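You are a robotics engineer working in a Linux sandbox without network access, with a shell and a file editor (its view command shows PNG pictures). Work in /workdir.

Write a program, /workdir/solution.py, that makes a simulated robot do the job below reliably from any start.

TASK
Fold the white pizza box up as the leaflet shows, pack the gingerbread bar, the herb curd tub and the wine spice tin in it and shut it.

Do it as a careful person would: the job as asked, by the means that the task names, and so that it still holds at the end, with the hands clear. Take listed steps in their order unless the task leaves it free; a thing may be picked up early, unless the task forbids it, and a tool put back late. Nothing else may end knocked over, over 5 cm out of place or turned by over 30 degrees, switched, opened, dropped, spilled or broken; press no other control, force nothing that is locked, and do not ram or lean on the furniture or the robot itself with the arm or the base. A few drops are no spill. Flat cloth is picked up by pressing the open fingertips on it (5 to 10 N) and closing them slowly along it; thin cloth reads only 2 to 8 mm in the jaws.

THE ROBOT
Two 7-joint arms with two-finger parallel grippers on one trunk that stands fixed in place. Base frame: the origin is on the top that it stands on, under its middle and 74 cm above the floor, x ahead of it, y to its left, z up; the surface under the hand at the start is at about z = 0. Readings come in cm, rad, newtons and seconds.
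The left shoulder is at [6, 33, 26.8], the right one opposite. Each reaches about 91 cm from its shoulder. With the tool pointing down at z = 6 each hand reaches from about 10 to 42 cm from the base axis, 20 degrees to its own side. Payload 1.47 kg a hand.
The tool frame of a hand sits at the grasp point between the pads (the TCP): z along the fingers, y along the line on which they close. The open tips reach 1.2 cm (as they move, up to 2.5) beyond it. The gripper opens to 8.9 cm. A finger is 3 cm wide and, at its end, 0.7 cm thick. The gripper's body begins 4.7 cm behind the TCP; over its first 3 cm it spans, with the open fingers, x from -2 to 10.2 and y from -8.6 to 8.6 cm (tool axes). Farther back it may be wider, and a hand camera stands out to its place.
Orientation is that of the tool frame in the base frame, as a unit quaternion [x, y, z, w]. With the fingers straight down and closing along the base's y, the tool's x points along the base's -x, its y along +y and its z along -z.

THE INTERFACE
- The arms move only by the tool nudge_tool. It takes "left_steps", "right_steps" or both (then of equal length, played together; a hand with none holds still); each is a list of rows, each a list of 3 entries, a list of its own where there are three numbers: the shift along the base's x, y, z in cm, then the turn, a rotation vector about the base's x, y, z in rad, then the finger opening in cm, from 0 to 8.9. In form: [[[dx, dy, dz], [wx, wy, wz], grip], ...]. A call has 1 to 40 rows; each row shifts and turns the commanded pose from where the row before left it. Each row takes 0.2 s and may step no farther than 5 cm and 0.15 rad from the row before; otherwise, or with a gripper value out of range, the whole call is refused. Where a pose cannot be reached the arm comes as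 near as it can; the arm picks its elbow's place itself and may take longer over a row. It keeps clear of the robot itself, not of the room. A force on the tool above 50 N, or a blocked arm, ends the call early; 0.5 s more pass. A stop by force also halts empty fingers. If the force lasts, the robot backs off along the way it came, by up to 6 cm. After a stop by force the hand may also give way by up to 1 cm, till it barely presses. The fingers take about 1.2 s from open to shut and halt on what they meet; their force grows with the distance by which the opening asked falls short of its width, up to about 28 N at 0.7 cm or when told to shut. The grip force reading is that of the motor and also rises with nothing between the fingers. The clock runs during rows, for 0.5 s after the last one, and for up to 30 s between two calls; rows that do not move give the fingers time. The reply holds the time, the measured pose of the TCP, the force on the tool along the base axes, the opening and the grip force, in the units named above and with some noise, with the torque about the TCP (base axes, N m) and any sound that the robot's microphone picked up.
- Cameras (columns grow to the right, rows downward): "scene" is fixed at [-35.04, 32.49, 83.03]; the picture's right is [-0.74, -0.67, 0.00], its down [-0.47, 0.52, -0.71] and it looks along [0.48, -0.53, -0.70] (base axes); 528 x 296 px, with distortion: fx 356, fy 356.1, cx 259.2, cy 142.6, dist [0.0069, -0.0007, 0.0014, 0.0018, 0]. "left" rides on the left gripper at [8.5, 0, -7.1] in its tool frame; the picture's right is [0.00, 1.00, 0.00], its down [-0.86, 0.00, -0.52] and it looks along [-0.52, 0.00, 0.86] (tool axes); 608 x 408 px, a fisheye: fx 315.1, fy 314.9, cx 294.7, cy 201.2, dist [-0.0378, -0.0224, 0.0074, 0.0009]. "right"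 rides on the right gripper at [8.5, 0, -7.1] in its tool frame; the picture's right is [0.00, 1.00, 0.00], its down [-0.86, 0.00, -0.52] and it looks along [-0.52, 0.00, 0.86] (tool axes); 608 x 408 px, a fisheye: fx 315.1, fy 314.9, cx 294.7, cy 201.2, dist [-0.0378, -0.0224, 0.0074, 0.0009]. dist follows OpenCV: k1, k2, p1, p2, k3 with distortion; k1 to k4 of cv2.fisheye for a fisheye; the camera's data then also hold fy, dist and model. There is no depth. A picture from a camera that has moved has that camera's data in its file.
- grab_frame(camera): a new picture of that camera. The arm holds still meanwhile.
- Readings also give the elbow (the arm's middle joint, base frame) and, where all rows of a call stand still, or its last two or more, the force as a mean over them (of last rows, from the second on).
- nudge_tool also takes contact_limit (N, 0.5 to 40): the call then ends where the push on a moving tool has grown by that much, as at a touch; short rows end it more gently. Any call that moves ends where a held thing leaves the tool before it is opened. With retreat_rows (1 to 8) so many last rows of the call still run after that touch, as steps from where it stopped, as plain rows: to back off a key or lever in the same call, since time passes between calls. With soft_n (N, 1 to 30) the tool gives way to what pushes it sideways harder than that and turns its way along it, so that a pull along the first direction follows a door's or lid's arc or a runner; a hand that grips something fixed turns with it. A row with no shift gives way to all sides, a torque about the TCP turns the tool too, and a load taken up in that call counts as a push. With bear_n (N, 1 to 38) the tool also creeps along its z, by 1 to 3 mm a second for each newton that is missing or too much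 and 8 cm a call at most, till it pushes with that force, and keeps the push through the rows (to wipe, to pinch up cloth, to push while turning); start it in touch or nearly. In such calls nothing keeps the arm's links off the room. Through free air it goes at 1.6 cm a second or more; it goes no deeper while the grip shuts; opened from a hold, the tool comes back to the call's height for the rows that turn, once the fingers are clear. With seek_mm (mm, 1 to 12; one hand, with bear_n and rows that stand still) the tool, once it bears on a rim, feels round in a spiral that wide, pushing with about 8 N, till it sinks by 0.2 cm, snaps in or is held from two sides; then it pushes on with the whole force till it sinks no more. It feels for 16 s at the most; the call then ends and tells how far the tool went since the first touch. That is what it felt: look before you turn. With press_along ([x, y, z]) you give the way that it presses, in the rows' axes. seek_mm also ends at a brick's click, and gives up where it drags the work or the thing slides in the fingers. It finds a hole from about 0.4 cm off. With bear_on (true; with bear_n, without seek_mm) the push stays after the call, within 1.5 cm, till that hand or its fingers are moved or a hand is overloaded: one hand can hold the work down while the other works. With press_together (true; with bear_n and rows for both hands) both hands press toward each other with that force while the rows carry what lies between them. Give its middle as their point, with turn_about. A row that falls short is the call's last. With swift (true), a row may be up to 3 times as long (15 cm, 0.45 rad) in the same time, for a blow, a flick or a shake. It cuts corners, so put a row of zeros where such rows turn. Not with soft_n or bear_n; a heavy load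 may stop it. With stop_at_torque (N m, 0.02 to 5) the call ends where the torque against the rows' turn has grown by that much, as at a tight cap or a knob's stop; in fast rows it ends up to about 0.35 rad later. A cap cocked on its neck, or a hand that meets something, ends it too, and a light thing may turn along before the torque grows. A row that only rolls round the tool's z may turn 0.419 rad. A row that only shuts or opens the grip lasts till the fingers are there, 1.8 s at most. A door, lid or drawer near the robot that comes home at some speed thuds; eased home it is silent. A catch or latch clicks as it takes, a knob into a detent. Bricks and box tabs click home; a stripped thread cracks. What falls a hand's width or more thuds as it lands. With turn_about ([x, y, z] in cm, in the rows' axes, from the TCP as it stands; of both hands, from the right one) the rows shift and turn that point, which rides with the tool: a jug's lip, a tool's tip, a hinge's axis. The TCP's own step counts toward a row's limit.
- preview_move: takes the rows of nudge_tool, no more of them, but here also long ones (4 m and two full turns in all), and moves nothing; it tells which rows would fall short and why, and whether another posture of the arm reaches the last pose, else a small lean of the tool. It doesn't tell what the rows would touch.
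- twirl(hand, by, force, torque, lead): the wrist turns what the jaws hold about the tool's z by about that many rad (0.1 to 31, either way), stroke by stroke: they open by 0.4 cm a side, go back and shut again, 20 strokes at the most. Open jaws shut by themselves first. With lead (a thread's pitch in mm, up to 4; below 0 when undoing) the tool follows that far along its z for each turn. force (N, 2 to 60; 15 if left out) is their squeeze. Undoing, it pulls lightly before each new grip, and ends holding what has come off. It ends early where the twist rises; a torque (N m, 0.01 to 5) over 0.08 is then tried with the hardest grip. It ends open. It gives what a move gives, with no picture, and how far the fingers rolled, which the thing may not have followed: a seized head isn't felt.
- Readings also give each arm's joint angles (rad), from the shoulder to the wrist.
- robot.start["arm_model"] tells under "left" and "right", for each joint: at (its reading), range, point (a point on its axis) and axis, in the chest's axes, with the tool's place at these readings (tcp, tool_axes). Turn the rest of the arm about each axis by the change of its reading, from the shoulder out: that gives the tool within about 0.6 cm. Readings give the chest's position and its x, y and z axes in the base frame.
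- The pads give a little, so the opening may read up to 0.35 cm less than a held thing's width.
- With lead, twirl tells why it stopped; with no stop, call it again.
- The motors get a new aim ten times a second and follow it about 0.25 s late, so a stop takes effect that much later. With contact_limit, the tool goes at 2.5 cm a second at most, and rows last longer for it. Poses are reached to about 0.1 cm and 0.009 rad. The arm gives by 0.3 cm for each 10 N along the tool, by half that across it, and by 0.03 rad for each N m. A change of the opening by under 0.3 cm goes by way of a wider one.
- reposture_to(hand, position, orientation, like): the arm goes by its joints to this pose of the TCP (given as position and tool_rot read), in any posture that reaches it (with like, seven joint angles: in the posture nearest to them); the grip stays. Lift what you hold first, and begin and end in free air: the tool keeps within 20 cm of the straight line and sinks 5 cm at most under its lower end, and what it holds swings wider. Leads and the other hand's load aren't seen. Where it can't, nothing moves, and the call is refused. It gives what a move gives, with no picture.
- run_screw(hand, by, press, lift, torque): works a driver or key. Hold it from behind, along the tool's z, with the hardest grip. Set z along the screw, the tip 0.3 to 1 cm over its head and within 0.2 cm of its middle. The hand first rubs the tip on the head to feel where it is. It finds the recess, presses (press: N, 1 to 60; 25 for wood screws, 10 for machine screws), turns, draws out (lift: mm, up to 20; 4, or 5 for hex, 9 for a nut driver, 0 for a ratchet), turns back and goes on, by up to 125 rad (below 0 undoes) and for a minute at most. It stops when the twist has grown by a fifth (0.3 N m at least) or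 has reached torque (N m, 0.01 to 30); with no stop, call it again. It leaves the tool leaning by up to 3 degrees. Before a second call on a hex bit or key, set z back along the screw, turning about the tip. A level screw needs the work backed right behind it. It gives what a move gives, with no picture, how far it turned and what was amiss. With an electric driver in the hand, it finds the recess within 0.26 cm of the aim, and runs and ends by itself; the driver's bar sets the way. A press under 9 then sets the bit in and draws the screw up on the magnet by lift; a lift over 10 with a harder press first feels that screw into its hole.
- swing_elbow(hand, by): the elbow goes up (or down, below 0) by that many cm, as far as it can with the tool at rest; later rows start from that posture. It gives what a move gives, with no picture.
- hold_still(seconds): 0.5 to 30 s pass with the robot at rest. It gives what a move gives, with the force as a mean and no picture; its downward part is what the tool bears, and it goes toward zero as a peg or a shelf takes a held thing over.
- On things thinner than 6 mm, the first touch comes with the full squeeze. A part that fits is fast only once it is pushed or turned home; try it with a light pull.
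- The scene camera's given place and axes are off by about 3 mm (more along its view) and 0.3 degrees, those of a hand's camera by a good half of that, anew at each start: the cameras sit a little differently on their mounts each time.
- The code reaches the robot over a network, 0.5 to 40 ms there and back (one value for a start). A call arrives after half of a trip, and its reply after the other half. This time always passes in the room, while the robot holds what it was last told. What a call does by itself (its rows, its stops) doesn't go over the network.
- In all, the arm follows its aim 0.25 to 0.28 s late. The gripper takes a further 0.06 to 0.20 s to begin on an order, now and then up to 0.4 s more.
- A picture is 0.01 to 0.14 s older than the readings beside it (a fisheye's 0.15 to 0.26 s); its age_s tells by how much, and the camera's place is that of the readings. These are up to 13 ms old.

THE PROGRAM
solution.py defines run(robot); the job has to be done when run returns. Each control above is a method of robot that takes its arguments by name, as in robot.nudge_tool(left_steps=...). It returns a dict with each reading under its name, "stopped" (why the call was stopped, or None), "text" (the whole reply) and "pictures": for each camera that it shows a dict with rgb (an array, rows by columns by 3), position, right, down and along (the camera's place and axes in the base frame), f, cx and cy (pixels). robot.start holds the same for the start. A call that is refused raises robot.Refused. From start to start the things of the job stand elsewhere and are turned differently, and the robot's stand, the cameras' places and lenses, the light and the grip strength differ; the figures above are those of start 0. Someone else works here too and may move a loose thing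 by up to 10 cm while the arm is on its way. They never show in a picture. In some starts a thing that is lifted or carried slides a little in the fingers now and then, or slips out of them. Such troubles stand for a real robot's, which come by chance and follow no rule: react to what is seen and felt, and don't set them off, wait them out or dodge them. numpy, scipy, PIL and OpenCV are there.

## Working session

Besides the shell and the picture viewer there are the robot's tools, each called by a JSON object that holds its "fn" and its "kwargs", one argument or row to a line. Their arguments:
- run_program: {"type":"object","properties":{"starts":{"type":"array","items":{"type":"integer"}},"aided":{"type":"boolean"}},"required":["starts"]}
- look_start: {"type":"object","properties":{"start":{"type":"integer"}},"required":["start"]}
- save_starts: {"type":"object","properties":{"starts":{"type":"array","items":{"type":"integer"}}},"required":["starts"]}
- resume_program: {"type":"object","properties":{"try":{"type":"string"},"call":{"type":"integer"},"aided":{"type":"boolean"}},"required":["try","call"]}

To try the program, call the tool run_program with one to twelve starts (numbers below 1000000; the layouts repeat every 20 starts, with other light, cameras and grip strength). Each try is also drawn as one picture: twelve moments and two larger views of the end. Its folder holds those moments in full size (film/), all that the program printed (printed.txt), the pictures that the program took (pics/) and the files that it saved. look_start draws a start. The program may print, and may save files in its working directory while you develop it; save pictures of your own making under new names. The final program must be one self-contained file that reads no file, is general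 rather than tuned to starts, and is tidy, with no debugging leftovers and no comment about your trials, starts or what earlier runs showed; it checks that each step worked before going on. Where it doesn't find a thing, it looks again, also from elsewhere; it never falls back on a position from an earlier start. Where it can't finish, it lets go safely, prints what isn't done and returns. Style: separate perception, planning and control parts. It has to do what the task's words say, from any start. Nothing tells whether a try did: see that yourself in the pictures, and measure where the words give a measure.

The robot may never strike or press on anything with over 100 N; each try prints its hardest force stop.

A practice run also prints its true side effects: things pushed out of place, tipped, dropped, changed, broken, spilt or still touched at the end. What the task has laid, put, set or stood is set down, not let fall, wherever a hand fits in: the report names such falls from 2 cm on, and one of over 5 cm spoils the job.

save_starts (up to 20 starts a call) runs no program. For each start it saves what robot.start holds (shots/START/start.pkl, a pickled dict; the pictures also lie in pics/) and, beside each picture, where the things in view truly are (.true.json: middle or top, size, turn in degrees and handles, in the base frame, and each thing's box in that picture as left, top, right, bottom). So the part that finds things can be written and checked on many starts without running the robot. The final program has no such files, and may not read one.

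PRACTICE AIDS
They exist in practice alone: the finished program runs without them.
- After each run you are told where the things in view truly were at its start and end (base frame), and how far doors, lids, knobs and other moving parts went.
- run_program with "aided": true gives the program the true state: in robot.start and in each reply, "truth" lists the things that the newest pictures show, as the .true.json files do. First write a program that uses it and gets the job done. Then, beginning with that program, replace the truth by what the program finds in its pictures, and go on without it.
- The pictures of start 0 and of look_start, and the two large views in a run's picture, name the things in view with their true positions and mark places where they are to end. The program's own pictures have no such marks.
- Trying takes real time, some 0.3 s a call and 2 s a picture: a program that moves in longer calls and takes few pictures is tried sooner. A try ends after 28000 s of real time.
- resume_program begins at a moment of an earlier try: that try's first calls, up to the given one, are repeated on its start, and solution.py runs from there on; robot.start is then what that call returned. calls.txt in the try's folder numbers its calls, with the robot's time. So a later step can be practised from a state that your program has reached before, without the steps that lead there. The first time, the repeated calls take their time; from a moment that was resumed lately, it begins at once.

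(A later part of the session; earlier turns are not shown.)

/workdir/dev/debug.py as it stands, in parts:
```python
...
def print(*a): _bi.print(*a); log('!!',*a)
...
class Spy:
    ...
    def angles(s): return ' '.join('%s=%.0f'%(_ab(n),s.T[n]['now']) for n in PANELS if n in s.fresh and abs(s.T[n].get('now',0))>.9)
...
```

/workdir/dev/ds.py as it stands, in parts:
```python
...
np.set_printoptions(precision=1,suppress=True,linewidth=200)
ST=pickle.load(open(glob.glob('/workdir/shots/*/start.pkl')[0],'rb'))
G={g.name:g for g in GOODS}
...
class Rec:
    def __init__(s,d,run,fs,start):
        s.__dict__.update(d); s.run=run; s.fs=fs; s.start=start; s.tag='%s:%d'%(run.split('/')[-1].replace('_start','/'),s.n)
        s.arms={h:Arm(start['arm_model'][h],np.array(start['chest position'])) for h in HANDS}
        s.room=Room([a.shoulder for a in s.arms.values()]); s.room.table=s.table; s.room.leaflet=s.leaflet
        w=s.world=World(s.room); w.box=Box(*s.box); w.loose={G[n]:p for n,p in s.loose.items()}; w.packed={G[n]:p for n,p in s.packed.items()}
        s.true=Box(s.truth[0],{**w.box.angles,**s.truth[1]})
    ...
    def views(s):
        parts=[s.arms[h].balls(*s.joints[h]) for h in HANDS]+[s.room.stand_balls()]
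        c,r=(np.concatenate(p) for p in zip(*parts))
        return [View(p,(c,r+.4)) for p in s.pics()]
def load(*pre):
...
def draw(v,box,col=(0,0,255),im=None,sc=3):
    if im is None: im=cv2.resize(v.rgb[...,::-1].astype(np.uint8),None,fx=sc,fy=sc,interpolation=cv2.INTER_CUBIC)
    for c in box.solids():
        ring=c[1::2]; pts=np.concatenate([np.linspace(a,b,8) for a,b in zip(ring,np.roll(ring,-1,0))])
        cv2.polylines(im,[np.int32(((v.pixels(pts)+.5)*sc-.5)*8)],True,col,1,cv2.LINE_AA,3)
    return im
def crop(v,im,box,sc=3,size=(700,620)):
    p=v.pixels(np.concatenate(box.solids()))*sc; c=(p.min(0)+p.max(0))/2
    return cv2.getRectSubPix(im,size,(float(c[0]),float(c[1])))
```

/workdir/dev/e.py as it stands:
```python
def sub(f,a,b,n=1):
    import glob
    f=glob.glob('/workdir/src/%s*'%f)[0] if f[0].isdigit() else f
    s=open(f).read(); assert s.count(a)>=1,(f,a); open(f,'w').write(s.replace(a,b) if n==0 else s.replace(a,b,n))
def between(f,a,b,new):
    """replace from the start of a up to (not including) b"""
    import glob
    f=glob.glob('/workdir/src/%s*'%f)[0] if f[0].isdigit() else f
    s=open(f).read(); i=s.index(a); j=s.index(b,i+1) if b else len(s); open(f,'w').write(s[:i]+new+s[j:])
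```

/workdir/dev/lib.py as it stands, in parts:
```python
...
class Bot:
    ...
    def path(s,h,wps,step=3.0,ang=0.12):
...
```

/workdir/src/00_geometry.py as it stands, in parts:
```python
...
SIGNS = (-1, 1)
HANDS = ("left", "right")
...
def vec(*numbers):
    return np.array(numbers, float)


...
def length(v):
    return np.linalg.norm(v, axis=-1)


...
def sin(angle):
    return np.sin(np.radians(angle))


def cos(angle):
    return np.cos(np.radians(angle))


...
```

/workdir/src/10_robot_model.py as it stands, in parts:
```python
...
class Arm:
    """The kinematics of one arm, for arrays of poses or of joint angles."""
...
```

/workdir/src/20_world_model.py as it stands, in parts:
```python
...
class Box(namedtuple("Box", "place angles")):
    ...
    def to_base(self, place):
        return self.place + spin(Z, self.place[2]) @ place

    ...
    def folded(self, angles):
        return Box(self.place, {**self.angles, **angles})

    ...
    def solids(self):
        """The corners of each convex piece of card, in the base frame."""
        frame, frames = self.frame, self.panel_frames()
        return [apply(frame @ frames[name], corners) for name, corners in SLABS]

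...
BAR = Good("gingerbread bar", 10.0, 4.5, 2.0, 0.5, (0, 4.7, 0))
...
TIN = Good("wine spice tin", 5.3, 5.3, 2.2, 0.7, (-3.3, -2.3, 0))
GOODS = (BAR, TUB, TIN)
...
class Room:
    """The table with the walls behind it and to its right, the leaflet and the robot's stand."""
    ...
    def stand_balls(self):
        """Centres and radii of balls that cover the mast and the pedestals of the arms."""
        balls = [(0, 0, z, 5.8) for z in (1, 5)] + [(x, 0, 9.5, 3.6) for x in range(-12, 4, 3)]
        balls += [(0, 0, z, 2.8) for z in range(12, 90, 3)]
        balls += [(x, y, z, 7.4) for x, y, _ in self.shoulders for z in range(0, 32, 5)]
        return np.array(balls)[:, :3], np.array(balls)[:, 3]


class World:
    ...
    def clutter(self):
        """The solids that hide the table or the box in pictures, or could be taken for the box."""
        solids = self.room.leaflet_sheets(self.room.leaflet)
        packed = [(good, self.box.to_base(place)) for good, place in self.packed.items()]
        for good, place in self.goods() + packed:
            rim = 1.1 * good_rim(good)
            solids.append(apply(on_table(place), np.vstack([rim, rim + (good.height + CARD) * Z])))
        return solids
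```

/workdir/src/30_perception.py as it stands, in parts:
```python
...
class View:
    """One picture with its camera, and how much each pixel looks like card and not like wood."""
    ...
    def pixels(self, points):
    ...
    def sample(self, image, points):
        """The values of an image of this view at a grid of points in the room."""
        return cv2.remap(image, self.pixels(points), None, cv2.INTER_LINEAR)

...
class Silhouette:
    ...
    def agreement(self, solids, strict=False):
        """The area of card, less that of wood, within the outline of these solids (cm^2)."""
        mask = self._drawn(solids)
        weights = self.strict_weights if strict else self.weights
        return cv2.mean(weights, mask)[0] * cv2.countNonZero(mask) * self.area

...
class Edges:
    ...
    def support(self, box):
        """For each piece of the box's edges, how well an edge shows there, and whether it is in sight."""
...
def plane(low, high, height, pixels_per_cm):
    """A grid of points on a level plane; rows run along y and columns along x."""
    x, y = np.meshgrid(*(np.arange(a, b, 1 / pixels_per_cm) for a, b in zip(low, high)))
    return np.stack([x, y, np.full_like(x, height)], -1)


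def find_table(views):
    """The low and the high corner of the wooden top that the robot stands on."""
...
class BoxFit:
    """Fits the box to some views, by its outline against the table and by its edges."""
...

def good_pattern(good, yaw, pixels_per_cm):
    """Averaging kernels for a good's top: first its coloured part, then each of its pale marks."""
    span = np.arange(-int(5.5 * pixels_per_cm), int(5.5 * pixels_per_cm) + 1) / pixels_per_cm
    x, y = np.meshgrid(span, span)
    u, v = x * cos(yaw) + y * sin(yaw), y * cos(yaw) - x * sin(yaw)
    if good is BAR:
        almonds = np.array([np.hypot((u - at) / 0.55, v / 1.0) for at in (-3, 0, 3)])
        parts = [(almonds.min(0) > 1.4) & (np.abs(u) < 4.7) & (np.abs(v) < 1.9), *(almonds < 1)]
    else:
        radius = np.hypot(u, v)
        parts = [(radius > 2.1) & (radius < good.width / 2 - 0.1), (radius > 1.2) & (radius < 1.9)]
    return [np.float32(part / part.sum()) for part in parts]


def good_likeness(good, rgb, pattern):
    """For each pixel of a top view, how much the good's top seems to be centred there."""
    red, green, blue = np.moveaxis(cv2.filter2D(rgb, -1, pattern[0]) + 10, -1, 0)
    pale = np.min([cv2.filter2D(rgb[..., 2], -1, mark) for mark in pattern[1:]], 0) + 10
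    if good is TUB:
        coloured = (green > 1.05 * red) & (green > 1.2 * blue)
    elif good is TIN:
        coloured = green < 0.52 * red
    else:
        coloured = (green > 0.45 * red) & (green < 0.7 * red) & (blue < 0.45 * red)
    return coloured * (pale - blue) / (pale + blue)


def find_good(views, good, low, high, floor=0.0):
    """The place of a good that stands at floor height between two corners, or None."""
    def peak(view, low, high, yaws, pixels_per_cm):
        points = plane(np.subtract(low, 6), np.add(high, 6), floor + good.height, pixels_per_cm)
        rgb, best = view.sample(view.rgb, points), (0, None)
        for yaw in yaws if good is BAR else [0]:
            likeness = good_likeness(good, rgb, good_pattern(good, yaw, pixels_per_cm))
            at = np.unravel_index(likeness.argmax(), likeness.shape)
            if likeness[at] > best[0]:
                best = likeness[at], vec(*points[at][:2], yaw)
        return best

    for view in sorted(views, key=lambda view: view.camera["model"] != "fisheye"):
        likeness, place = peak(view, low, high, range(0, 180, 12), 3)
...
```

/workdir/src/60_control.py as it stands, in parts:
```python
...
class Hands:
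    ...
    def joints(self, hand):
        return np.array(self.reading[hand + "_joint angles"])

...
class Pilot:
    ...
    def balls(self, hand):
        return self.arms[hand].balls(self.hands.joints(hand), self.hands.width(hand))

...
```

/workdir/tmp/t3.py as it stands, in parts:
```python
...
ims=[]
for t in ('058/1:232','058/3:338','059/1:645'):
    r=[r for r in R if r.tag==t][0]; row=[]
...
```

```bash
cd /workdir; cat > tmp/t5.py <<'EOF'
import sys,time; sys.path.insert(0,'/workdir/dev')
from ds import *
R={r.tag:r for r in load('058','059') if r.kind=='inspect'}
ims=[]
for t,n in (('059/1:436','flap'),('058/1:194','left back ear'),('059/1:503','left wing'),('058/1:257','inner wall')):
    r=R[t]; V=r.views(); f=BoxFit(V,r.room,[r.true],r.world.clutter())
    A=np.arange(-10,111,10); print(t,n,r.true.angles[n],A)
    for s,e in f.fine:
        a=np.array([s.agreement(r.true.folded({n:x}).solids()) for x in A]); b=np.array([e.support(r.true.folded({n:x}))[0].sum() for x in A])
        print('  sil',a-a.max(),'\n  edg',b-b.max())
r=R['059/1:436']
for v in r.views()[:2]: ims.append(crop(v,draw(v,r.true,sc=2),r.true,2,size=(600,600)))
cv2.imwrite('/workdir/tmp/a.png',np.hstack(ims))
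EOF
python3 tmp/t5.py
```

```text
059/1:436 flap 56.7 [-10   0  10  20  30  40  50  60  70  80  90 100 110]
  sil [-0. -0. -0. -0. -0. -0. -0. -0.  0. -0. -0. -0. -0.] 
  edg [0. 0. 0. 0. 0. 0. 0. 0. 0. 0. 0. 0. 0.]
  sil [-112.7 -107.5  -74.5  -38.1   -0.7   -0.5   -0.2   -0.     0.     0.     0.     0.     0. ] 
  edg [-6.2 -7.1 -7.1 -7.8 -0.2 -3.  -1.6  0.  -5.1 -5.9 -6.5 -6.5 -6. ]
  sil [-52.6 -46.7 -39.6 -31.2 -21.6 -11.5  -1.   -0.8  -0.7  -0.5  -0.3  -0.    0. ] 
  edg [-12.3 -12.6 -12.9 -12.7 -12.4  -9.9  -3.2   0.   -3.4  -8.9 -10.7 -11.2 -11.5]
058/1:194 left back ear 82.1 [-10   0  10  20  30  40  50  60  70  80  90 100 110]
  sil [-1.4 -1.2 -0.7 -0.3 -0.1 -0.  -0.  -0.  -0.   0.   0.  -0.  -0. ] 
  edg [-3.7 -5.1 -6.1 -5.4 -5.7 -5.2 -4.9 -4.6 -2.8  0.  -2.8 -5.5 -5.6]
  sil [-11.1  -7.7  -3.2  -1.   -0.1  -0.1  -0.1  -0.    0.    0.    0.    0.    0. ] 
  edg [-2.  -3.5 -2.7 -3.8 -4.  -3.9 -3.8 -3.9 -4.1 -2.6  0.  -2.5 -3.9]
  sil [-9.7 -8.1 -6.1 -4.7 -3.4 -2.4 -1.8 -1.3 -0.9 -0.6 -0.4 -0.1  0. ] 
  edg [ 0.  -0.2 -3.3 -4.  -3.3 -2.8 -2.5 -2.2 -1.3 -0.7 -1.1 -0.2 -1.9]
059/1:503 left wing 63.7 [-10   0  10  20  30  40  50  60  70  80  90 100 110]
  sil [-4.7 -5.2 -5.4 -5.5 -5.4 -4.5 -3.3 -1.4  0.  -2.  -2.1 -2.1 -2.2] 
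  edg [-1.5 -1.  -1.5 -1.9 -2.  -2.2 -2.2  0.  -0.  -0.3 -0.5 -0.9 -1.1]
  sil [-21.6 -15.7  -9.8  -5.   -0.8  -1.   -2.   -2.1  -1.2   0.   -2.5  -6.9 -13.2] 
  edg [-7.2 -7.6 -7.6 -6.8 -4.3 -1.7 -0.4  0.  -0.2 -1.7 -4.6 -6.3 -7.1]
  sil [-0.  0. -0. -0. -0.  0.  0. -0. -0. -0. -0.  0. -0.] 
  edg [0. 0. 0. 0. 0. 0. 0. 0. 0. 0. 0. 0. 0.]
058/1:257 inner wall 12.5 [-10   0  10  20  30  40  50  60  70  80  90 100 110]
  sil [ -1.4  -0.3   0.   -0.4  -2.5  -6.7 -13.2 -22.6 -35.1 -52.2 -56.5 -56.7 -56.9] 
  edg [-1.8 -1.1 -0.2  0.  -0.5 -1.3 -2.  -3.1 -3.6 -3.  -4.7 -5.5 -5.3]
  sil [-11.8  -5.6  -0.9  -0.7  -2.6  -3.3  -2.9  -1.3   0.   -4.5 -11.1 -19.3 -28.3] 
  edg [-8.2 -7.4 -3.6 -0.4  0.  -0.3 -0.  -0.2 -3.  -7.  -7.9 -8.  -8.9]
  sil [ 0. -0.  0. -0. -0. -0. -0. -0. -0. -0. -0.  0. -0.] 
  edg [0. 0. 0. 0. 0. 0. 0. 0. 0. 0. 0. 0. 0.]
```

View /workdir/tmp/a.png

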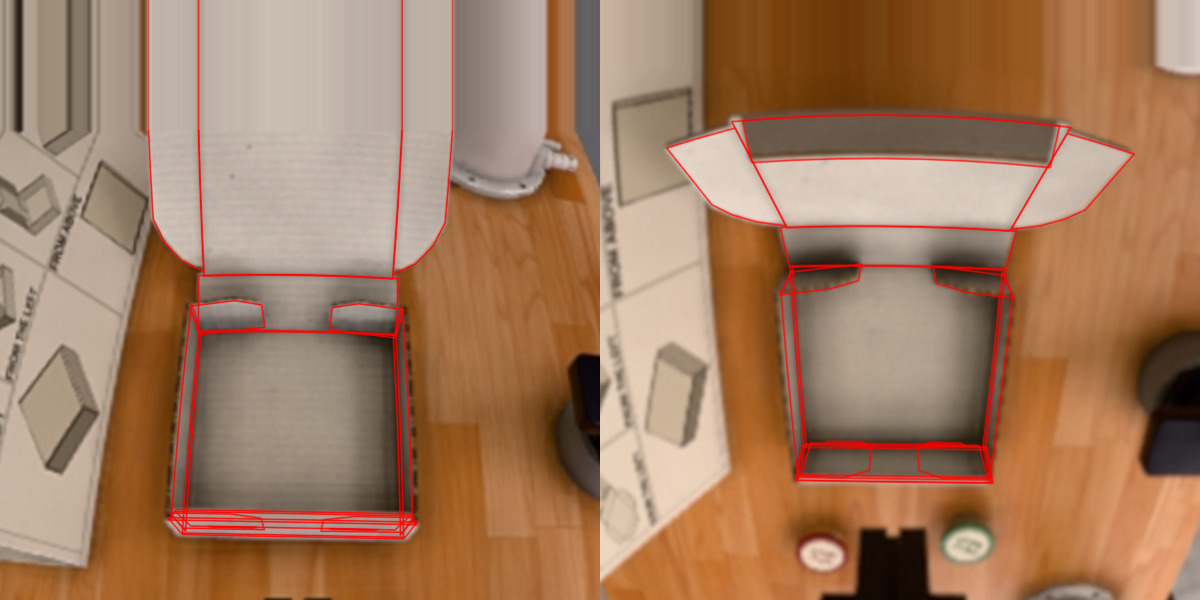

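```bash
cd /workdir; cat > tmp/ed.py <<'EOF'
import sys; sys.path.insert(0,'/workdir/dev')
from e import *
between('30','def good_pattern',None,'''def good_pattern(good, yaw, pixels_per_cm):
    """Averaging kernels for a good's top: for its coloured parts, and for its pale ones."""
    span = np.arange(-int(5.5 * pixels_per_cm), int(5.5 * pixels_per_cm) + 1) / pixels_per_cm
    x, y = np.meshgrid(span, span)
    u, v = x * cos(yaw) + y * sin(yaw), y * cos(yaw) - x * sin(yaw)
    if good is BAR:
        almonds = np.array([np.hypot((u - at) / 0.55, v / 1.0) for at in (-3, 0, 3)])
        parts = [(almonds.min(0) > 1.4) & (np.abs(u) < 4.7) & (np.abs(v) < 1.9)], almonds < 1
    else:
        radius = np.hypot(u, v)
        rim = (radius > good.width / 2 - 0.6) & (radius < good.width / 2)
        parts = [rim & (s * w > 0) for s in SIGNS for w in (u, v)], [(radius > 1.1) & (radius < 1.9)]
    return [[np.float32(part / part.sum()) for part in kind] for kind in parts]


def good_likeness(good, rgb, pattern):
    """For each pixel of a top view, how much the good's top seems to be centred there.

    The bar is brown with three pale almonds. The others are pale with a green or a crimson rim.
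    """
    pale = np.min([cv2.filter2D(rgb[..., 2], -1, mark) for mark in pattern[1]], 0) + 10
    red, green, blue = np.moveaxis([cv2.filter2D(rgb, -1, part) + 10 for part in pattern[0]], -1, 0)
    contrast = (pale - blue) / (pale + blue)
    if good is BAR:
        return (contrast * ((green > 0.45 * red) & (green < 0.72 * red) & (blue < 0.5 * red)))[0]
    tint = (red + blue - 2 * green) / (red + green + blue) * (1 if good is TIN else -1.5)
    return np.minimum(1.5 * contrast, 2.5 * tint).min(0)


def find_good(views, good, low, high, floor=0.0):
    """The place of a good that stands at floor height between two corners, or None."""
    def peak(view, low, high, yaws, pixels_per_cm):
        points = plane(np.subtract(low, 6), np.add(high, 6), floor + good.height, pixels_per_cm)
        rgb, best = view.sample(view.rgb, points), (0, None)
        for yaw in yaws if good is BAR else [0]:
            likeness = good_likeness(good, rgb, good_pattern(good, yaw, pixels_per_cm))
            at = np.unravel_index(likeness.argmax(), likeness.shape)
            if likeness[at] > best[0]:
                best = likeness[at], vec(*points[at][:2], yaw)
        return best

    for view in sorted(views, key=lambda view: view.camera["model"] != "fisheye"):
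        likeness, place = peak(view, low, high, range(0, 180, 12), 3)
        if likeness > 0.12:
            likeness, place = peak(view, place[:2], place[:2], place[2] + np.arange(-8, 9, 2), 8)
        if likeness > (0.36 if good is BAR else 0.22):
            return place
    return None
''')
EOF
python3 tmp/ed.py; cat > dev/evg.py <<'EOF'
import sys,time,json; sys.path.insert(0,'/workdir/dev')
from ds import *
from multiprocessing import Pool
cv2.setNumThreads(1)
R=[r for r in load(*sys.argv[1:]) if r.kind=='inspect']; R=R[::3]+[r for r in R if r.packed]
def scan(v,good,place,table,ppc=4):
    P=plane(np.subtract(table[0],6),np.add(table[1],6),good.height,ppc); rgb=v.sample(v.rgb,P)
    L=np.max([good_likeness(good,rgb,good_pattern(good,y,ppc)) for y in (range(0,180,12) if good is BAR else [0])],0)
    d=length(P[...,:2]-place[:2]); px=v.pixels(vec(*place[:2],good.height)); vis=0<px[0]<v.rgb.shape[1]-1 and 0<px[1]<v.rgb.shape[0]-1 and v.open[int(px[1]),int(px[0])]
    far=np.where(d>4,L,-1); at=np.unravel_index(far.argmax(),far.shape)
    return (L[d<1.5].max() if vis else np.nan),far.max(),P[at][:2]
def one(i):
    r=R[i]; out=[]
    pl={**r.world.loose,**{g:r.world.box.to_base(p) for g,p in r.world.packed.items()}}
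    if r.tag=='059/1:645': pl[TIN]=vec(20.6,7.7,0)
    for k,v in enumerate(r.views()):
        for g,p in pl.items(): out.append((g.name,k==2,r.tag,*scan(v,g,p,r.table)))
    return out
def shot(n):
    st=pickle.load(open('/workdir/shots/%s/start.pkl'%n,'rb')); out=[]
    arms={h:Arm(st['arm_model'][h],np.array(st['chest position'])) for h in HANDS}
    parts=[arms[h].balls(np.array(st[h+'_joint angles']),8.9) for h in HANDS]+[Room([a.shoulder for a in arms.values()]).stand_balls()]
    c,r=(np.concatenate(p) for p in zip(*parts)); V={k:View(p,(c,r+.4)) for k,p in st['pictures'].items()}
    table=find_table(V.values()); T={}
    for f in glob.glob('/workdir/shots/%s/**/*.true.json'%n,recursive=True): T.update({t['name']:t for t in json.load(open(f))})
    for k,v in V.items():
        for g in GOODS:
            if g.name in T: out.append((g.name,k=='scene','s'+n,*scan(v,g,np.array(T[g.name]['centre']),table)))
    return out,(n,np.r_[table])
import os
with Pool(2) as p: O=sum(p.map(one,range(len(R)),1),[]); Sh=p.map(shot,sorted(os.listdir('/workdir/shots'),key=int),1)
O+=sum([s[0] for s in Sh],[]); print(' '.join('%s:%d,%d,%d,%d'%(s[1][0],*s[1][1]) for s in Sh))
for g in GOODS:
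    for sc in (False,True):
        o=[x for x in O if x[0]==g.name and x[1]==sc]; t=sorted([x for x in o if x[3]==x[3]],key=lambda x:x[3]); f=sorted(o,key=lambda x:-x[4])
        print(g.name,'scene' if sc else 'hand',len(t),'true med %.2f low'%t[len(t)//2][3],' '.join('%.2f(%s)'%(x[3],x[2]) for x in t[:7]),'| false',' '.join('%.2f(%s %d,%d)'%(x[4],x[2],*x[5]) for x in f[:3]))
EOF
time python3 dev/evg.py 058 059
```

```text
multiprocessing.pool.RemoteTraceback: 
"""
Traceback (most recent call last):
  File "/workdir/dev/evg.py", line 25, in shot
    for f in glob.glob('/workdir/shots/%s/**/*.true.json'%n,recursive=True): T.update({t['name']:t for t in json.load(open(f))})
                                                                                       ~^^^^^^^^
TypeError: string indices must be integers, not 'str'
"""

The above exception was the direct cause of the following exception:

Traceback (most recent call last):
  File "/workdir/dev/evg.py", line 31, in <module>
    with Pool(2) as p: O=sum(p.map(one,range(len(R)),1),[]); Sh=p.map(shot,sorted(os.listdir('/workdir/shots'),key=int),1)
                                                                ~~~~~^^^^^^^^^^^^^^^^^^^^^^^^^^^^^^^^^^^^^^^^^^^^^^^^^^^^^
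TypeError: string indices must be integers, not 'str'

real	0m37.697s
user	1m10.265s
sys	0m1.247s
```

```bash
cd /workdir; wc -l src/*; cat src/30_perception.py
```

```text
   130 src/00_geometry.py
   130 src/10_robot_model.py
   277 src/20_world_model.py
   305 src/30_perception.py
   498 src/40_motions.py
   441 src/50_planner.py
   477 src/60_control.py
   230 src/70_job.py
  2488 total


# ======================================================================================
# Perception
# ======================================================================================

class View:
    """One picture with its camera, and how much each pixel looks like card and not like wood."""

    def __init__(self, picture, balls):
        self.camera = picture
        self.eye = np.array(picture["position"], float)
        self.axes = np.array([picture["right"], picture["down"], picture["along"]], float)
        self.rgb = np.asarray(picture["rgb"], np.float32)
        self.open = ~self._covered(*balls)
        self.cardness = self._cardness(self.open & (self.rgb.max(-1) > 45))

    def _cardness(self, usable):
        """+1 for card and -1 for wood, which is far redder than blue, and 0 for unknown."""
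        red, blue = self.rgb[..., 0], self.rgb[..., 2]
        warmth = (red - blue) / (red + 1)
        card = np.median(np.r_[warmth[usable & (warmth < 0.33) & (red > 120)], 0.15])
        excess = red - blue - card * red
        wood = np.median(np.r_[excess[usable & (warmth > card + 0.25) & (excess > 20)], 80])
        return np.float32(usable * np.clip((0.47 - excess / wood) / 0.2, -1, 1))

    def pixels(self, points):
        x, y, z = np.moveaxis((points - self.eye) @ self.axes.T, -1, 0)
        k = self.camera["dist"]
        if self.camera["model"] == "fisheye":
            radius = np.hypot(x, y) + 1e-9
            angle = np.minimum(np.arctan2(radius, z), 1.5)
            scale = angle * np.polyval([*k[3::-1], 1], angle ** 2) / radius
            u, v = x * scale, y * scale
        else:
            u, v = (np.clip(part / np.maximum(z, 1e-3), -2, 2) for part in (x, y))
            square = u * u + v * v
            scale = np.polyval([k[4], k[1], k[0], 1], square)
            u, v = (u * scale + 2 * k[2] * u * v + k[3] * (square + 2 * u * u),
                    v * scale + 2 * k[3] * u * v + k[2] * (square + 2 * v * v))
        return np.stack([self.camera["f"] * u + self.camera["cx"],
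                         self.camera["fy"] * v + self.camera["cy"]], -1).astype(np.float32)

    def sample(self, image, points):
        """The values of an image of this view at a grid of points in the room."""
        return cv2.remap(image, self.pixels(points), None, cv2.INTER_LINEAR)

    def _covered(self, centres, radii):
        """The pixels in which one of these balls is seen."""
        mask = np.zeros(self.rgb.shape[:2], np.uint8)
        circle = np.array([heading(angle) for angle in range(0, 360, 20)])
        for centre, radius in zip(centres, radii):
            ray = centre - self.eye
            if length(ray) > 1.1 * radius and unit(ray) @ self.axes[2] > 0.1:
                spread = np.tan(np.arcsin(radius / length(ray)))
                rim = (spread * circle + Z) @ pointing(ray, self.axes[0]).T
                cv2.fillPoly(mask, [np.int32(self.pixels(self.eye + rim))], 1)
        return mask > 0


class Silhouette:
    """A view redrawn as a pinhole picture of a region, to weigh outlines of white things in it.

    Only pixels with the table behind them count, and none that show one of the masked solids.
    """

    def __init__(self, view, room, region, pixels_per_cm, masked=()):
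        middle = region.mean(0)
        self.eye, self.axes = view.eye, pointing(middle - view.eye, view.axes[0])
        self.focus = pixels_per_cm * length(middle - view.eye)
        self.area = pixels_per_cm ** -2
        self.corner = np.zeros(2)
        spots = np.clip(self._pixels(region), -1.5 * self.focus, 1.5 * self.focus)
        self.corner = spots.min(0)
        u, v = np.meshgrid(*(np.arange(a, b) for a, b in zip(self.corner, spots.max(0))))
        rays = np.stack([u, v, np.full_like(u, self.focus)], -1) @ self.axes.T
        ground = view.eye + rays * (view.eye[2] / np.maximum(-rays[..., 2:], 1e-3))
        self.weights = view.sample(view.cardness, view.eye + rays) * room.on_top(ground, 0.7)
        self.weights[cv2.dilate(self._drawn(masked), None, iterations=int(pixels_per_cm / 2)) > 0] = 0
        self.strict_weights = np.minimum(self.weights, 5 * self.weights)

    def _pixels(self, points):
        local = (points - self.eye) @ self.axes
        return self.focus * local[:, :2] / np.maximum(local[:, 2:], 1) - self.corner

    def _drawn(self, solids):
        mask = np.zeros(self.weights.shape, np.uint8)
        for corners in solids:
            hull = cv2.convexHull(np.int32(np.round(8 * self._pixels(corners))))
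            cv2.fillConvexPoly(mask, hull, 1, shift=3)
        return mask

    def agreement(self, solids, strict=False):
        """The area of card, less that of wood, within the outline of these solids (cm^2)."""
        mask = self._drawn(solids)
        weights = self.strict_weights if strict else self.weights
        return cv2.mean(weights, mask)[0] * cv2.countNonZero(mask) * self.area

    def wood_within(self, solids):
        """The share of the visible outline of these solids that shows wood."""
        inside = self.weights[self._drawn(solids) > 0]
        return (inside < -0.5).sum(), (np.abs(inside) > 0.5).sum()


class Edges:
    """The edges in a view, but for those on masked solids, to weigh the box's edges against."""

    def __init__(self, view, blur, masked=()):
        self.view = view
        hidden = np.uint8(~view.open)
        for corners in masked:
            cv2.fillConvexPoly(hidden, cv2.convexHull(np.int32(view.pixels(corners))), 1)
        logs = np.log(cv2.GaussianBlur(view.rgb, (0, 0), 0.7) + 15)
        slopes = (cv2.Sobel(logs, -1, 1, 0) + 1j * cv2.Sobel(logs, -1, 0, 1)) / 8
        doubled = (slopes ** 2).mean(-1) / ((np.abs(slopes) ** 2).mean(-1) + 0.06 ** 2) * (hidden == 0)
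        self.field = cv2.GaussianBlur(np.float32(np.dstack([doubled.real, doubled.imag, hidden == 0])), (0, 0), blur)

    def support(self, box):
        """For each piece of the box's edges, how well an edge shows there, and whether it is in sight."""
        ends, seen = box.edges_from(self.view.eye)
        pixels = self.view.pixels(ends)
        real, imag, usable = cv2.remap(self.field, pixels.mean(0)[None], None, cv2.INTER_LINEAR)[0].T
        run = (pixels[1] - pixels[0]) @ (1, 1j)
        return seen * ((1j * imag - real) * run ** 2).real / (np.abs(run) ** 2 + 1), seen * usable


def climb(score, start, steps, halvings):
    """A pattern search for a peak of score, along the given steps and ever shorter ones."""
    best, value = np.array(start, float), score(np.array(start, float))
    for halving in range(halvings + 1):
        moved = True
        while moved:
            moved = False
            for step in np.concatenate([steps, -steps]) / 2 ** halving:
                while (trial := score(best + step)) > value:
                    best, value, moved = best + step, trial, True
    return best, value


def around(solids, margin):
    """The corners of these solids, and points a margin beyond them on all sides."""
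    corners = np.concatenate(solids)
    return np.concatenate([corners + margin * way for way in (X, -X, Y, -Y)])


def plane(low, high, height, pixels_per_cm):
    """A grid of points on a level plane; rows run along y and columns along x."""
    x, y = np.meshgrid(*(np.arange(a, b, 1 / pixels_per_cm) for a, b in zip(low, high)))
    return np.stack([x, y, np.full_like(x, height)], -1)


def find_table(views):
    """The low and the high corner of the wooden top that the robot stands on."""
    points = plane((-40, -130), (110, 130), 0, 1)
    wood = np.any([view.sample(view.cardness, points) < -0.6 for view in views], 0)
    wood = cv2.morphologyEx(np.uint8(wood), cv2.MORPH_OPEN, np.ones((5, 5)))
    count, labels, stats, _ = cv2.connectedComponentsWithStats(wood)
    top = np.isin(labels, [k for k in range(1, count) if stats[k, cv2.CC_STAT_AREA] > 50])
    if not top.any():
        raise Trouble("the table is not to be seen")
    return points[top][:, :2].min(0), points[top][:, :2].max(0)


def find_white_thing(views, room, solids_at, places, masked=()):
    """The place, near one of the given ones, at which a white thing's outline fits the views."""
    low, high = room.table
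    region = grid(*zip(low, high), (0, 25))
    coarse = [Silhouette(view, room, region, 1.5, masked) for view in views]

    def score(place, strict=True):
        solids = solids_at(place)
        return sum(silhouette.agreement(solids, strict) for silhouette in coarse)

    seeds = sorted(places, key=score, reverse=True)[:12]
    best = max((climb(score, seed, np.diag([2, 2, 6]), 1) for seed in seeds), key=lambda r: r[1])[0]
    return climb(lambda place: score(place, False), best, np.diag([0.5, 0.5, 1.5]), 1)[0]


def fits(views, room, solids, masked=()):
    """Tells whether a good part of these white solids is in sight, with hardly any wood in them."""
    wood, seen = np.sum([Silhouette(view, room, around(solids, 2), 3, masked).wood_within(solids)
                         for view in views], 0)
    return seen > 1200 and wood < 0.06 * seen


def find_leaflet(views, room):
    """The place of the leaflet, which stands on the far half of the table, or None."""
    low, high = room.table
    middle = (low[0] + high[0]) / 2
    places = grid(np.arange(middle + 7, high[0] - 5, 5), np.arange(low[1] + 20, high[1] - 15, 6),
                  (-115, -90, -65))
    place = find_white_thing(views, room, lambda p: room.leaflet_sheets(p) if p[0] > middle else [], places)
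    return place if fits(views, room, room.leaflet_sheets(place)) else None


def find_box(views, room, box, masked):
    """Searches the table for a box with the given folds, and returns it at the best place."""
    low, high = room.table
    shape = Box(np.zeros(3), box.angles).solids()
    places = grid(np.arange(8, 40, 6), np.arange(low[1] + 15, high[1] - 12, 6), range(0, 360, 24))
    place = find_white_thing(views, room, lambda p: [apply(on_table(p), s) for s in shape], places, masked)
    return Box(place, box.angles)


class BoxFit:
    """Fits the box to some views, by its outline against the table and by its edges."""

    def __init__(self, views, room, guesses, masked):
        region = around([solid for guess in guesses for solid in guess.solids()], 6)
        self.rough, self.fine = (
            [(Silhouette(view, room, region, pixels_per_cm, masked), Edges(view, blur, masked)) for view in views]
            for pixels_per_cm, blur in ((4, 3), (8, 1.5)))

    @staticmethod
    def score(box, evidence):
        solids = box.solids()
        return sum(silhouette.agreement(solids) + EDGE_WEIGHT * edges.support(box)[0].sum()
                   for silhouette, edges in evidence)

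    def best(self, guesses, doubts):
        """The best box near one of the guesses, of which the first is the likeliest.

        Doubts name the angles that are fitted, each with the spread expected about its guess.
        """
        names, spreads = list(doubts), np.array(list(doubts.values()), float)
        axes = np.eye(3 + len(names))
        steps = list(axes * np.r_[0.8, 0.8, 2, np.minimum(spreads, 10)])
        steps += [8 * (axes[3 + names.index(PANELS[name].parent)] - axes[3 + index])
                  for index, name in enumerate(names) if PANELS[name].parent in names]

        def box_at(values, guess):
            return Box(values[:3], {**guess.angles, **dict(zip(names, values[3:]))})

        def fitted(guess, start, evidence, scale, halvings):
            expected = np.array([guess.angles[name] for name in names])

            def score(values):
                surprise = np.log1p(((values[3:] - expected) / spreads) ** 2).sum() + (guess is not guesses[0])
                return self.score(box_at(values, guess), evidence) - SURPRISE * surprise

            start = np.r_[guess.place, expected] if start is None else start
            return (*climb(score, start, scale * np.array(steps), halvings), guess)

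        values, _, guess = max((fitted(guess, None, self.rough, 1, 1) for guess in guesses), key=lambda r: r[1])
        return box_at(fitted(guess, values, self.fine, 0.25, 1)[0], guess)

    def quality(self, box):
        solids = box.solids()
        wood, seen = np.sum([silhouette.wood_within(solids) for silhouette, _ in self.rough], 0)
        support, sight = np.sum([np.sum(edges.support(box), 1) for _, edges in self.fine], 0)
        return wood / (seen + 1), seen, support / (sight + 1), sight


EDGE_WEIGHT = 1.0
SURPRISE = 2.0


def good_pattern(good, yaw, pixels_per_cm):
    """Averaging kernels for a good's top: for its coloured parts, and for its pale ones."""
    span = np.arange(-int(5.5 * pixels_per_cm), int(5.5 * pixels_per_cm) + 1) / pixels_per_cm
    x, y = np.meshgrid(span, span)
    u, v = x * cos(yaw) + y * sin(yaw), y * cos(yaw) - x * sin(yaw)
    if good is BAR:
        almonds = np.array([np.hypot((u - at) / 0.55, v / 1.0) for at in (-3, 0, 3)])
        parts = [(almonds.min(0) > 1.4) & (np.abs(u) < 4.7) & (np.abs(v) < 1.9)], almonds < 1
    else:
        radius = np.hypot(u, v)
        rim = (radius > good.width / 2 - 0.6) & (radius < good.width / 2)
        parts = [rim & (s * w > 0) for s in SIGNS for w in (u, v)], [(radius > 1.1) & (radius < 1.9)]
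    return [[np.float32(part / part.sum()) for part in kind] for kind in parts]


def good_likeness(good, rgb, pattern):
    """For each pixel of a top view, how much the good's top seems to be centred there.

    The bar is brown with three pale almonds. The others are pale with a green or a crimson rim.
    """
    pale = np.min([cv2.filter2D(rgb[..., 2], -1, mark) for mark in pattern[1]], 0) + 10
    red, green, blue = np.moveaxis([cv2.filter2D(rgb, -1, part) + 10 for part in pattern[0]], -1, 0)
    contrast = (pale - blue) / (pale + blue)
    if good is BAR:
        return (contrast * ((green > 0.45 * red) & (green < 0.72 * red) & (blue < 0.5 * red)))[0]
    tint = (red + blue - 2 * green) / (red + green + blue) * (1 if good is TIN else -1.5)
    return np.minimum(1.5 * contrast, 2.5 * tint).min(0)


def find_good(views, good, low, high, floor=0.0):
    """The place of a good that stands at floor height between two corners, or None."""
    def peak(view, low, high, yaws, pixels_per_cm):
        points = plane(np.subtract(low, 6), np.add(high, 6), floor + good.height, pixels_per_cm)
        rgb, best = view.sample(view.rgb, points), (0, None)
        for yaw in yaws if good is BAR else [0]:
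            likeness = good_likeness(good, rgb, good_pattern(good, yaw, pixels_per_cm))
            at = np.unravel_index(likeness.argmax(), likeness.shape)
            if likeness[at] > best[0]:
                best = likeness[at], vec(*points[at][:2], yaw)
        return best

    for view in sorted(views, key=lambda view: view.camera["model"] != "fisheye"):
        likeness, place = peak(view, low, high, range(0, 180, 12), 3)
        if likeness > 0.12:
            likeness, place = peak(view, place[:2], place[:2], place[2] + np.arange(-8, 9, 2), 8)
        if likeness > (0.36 if good is BAR else 0.22):
            return place
    return None
```

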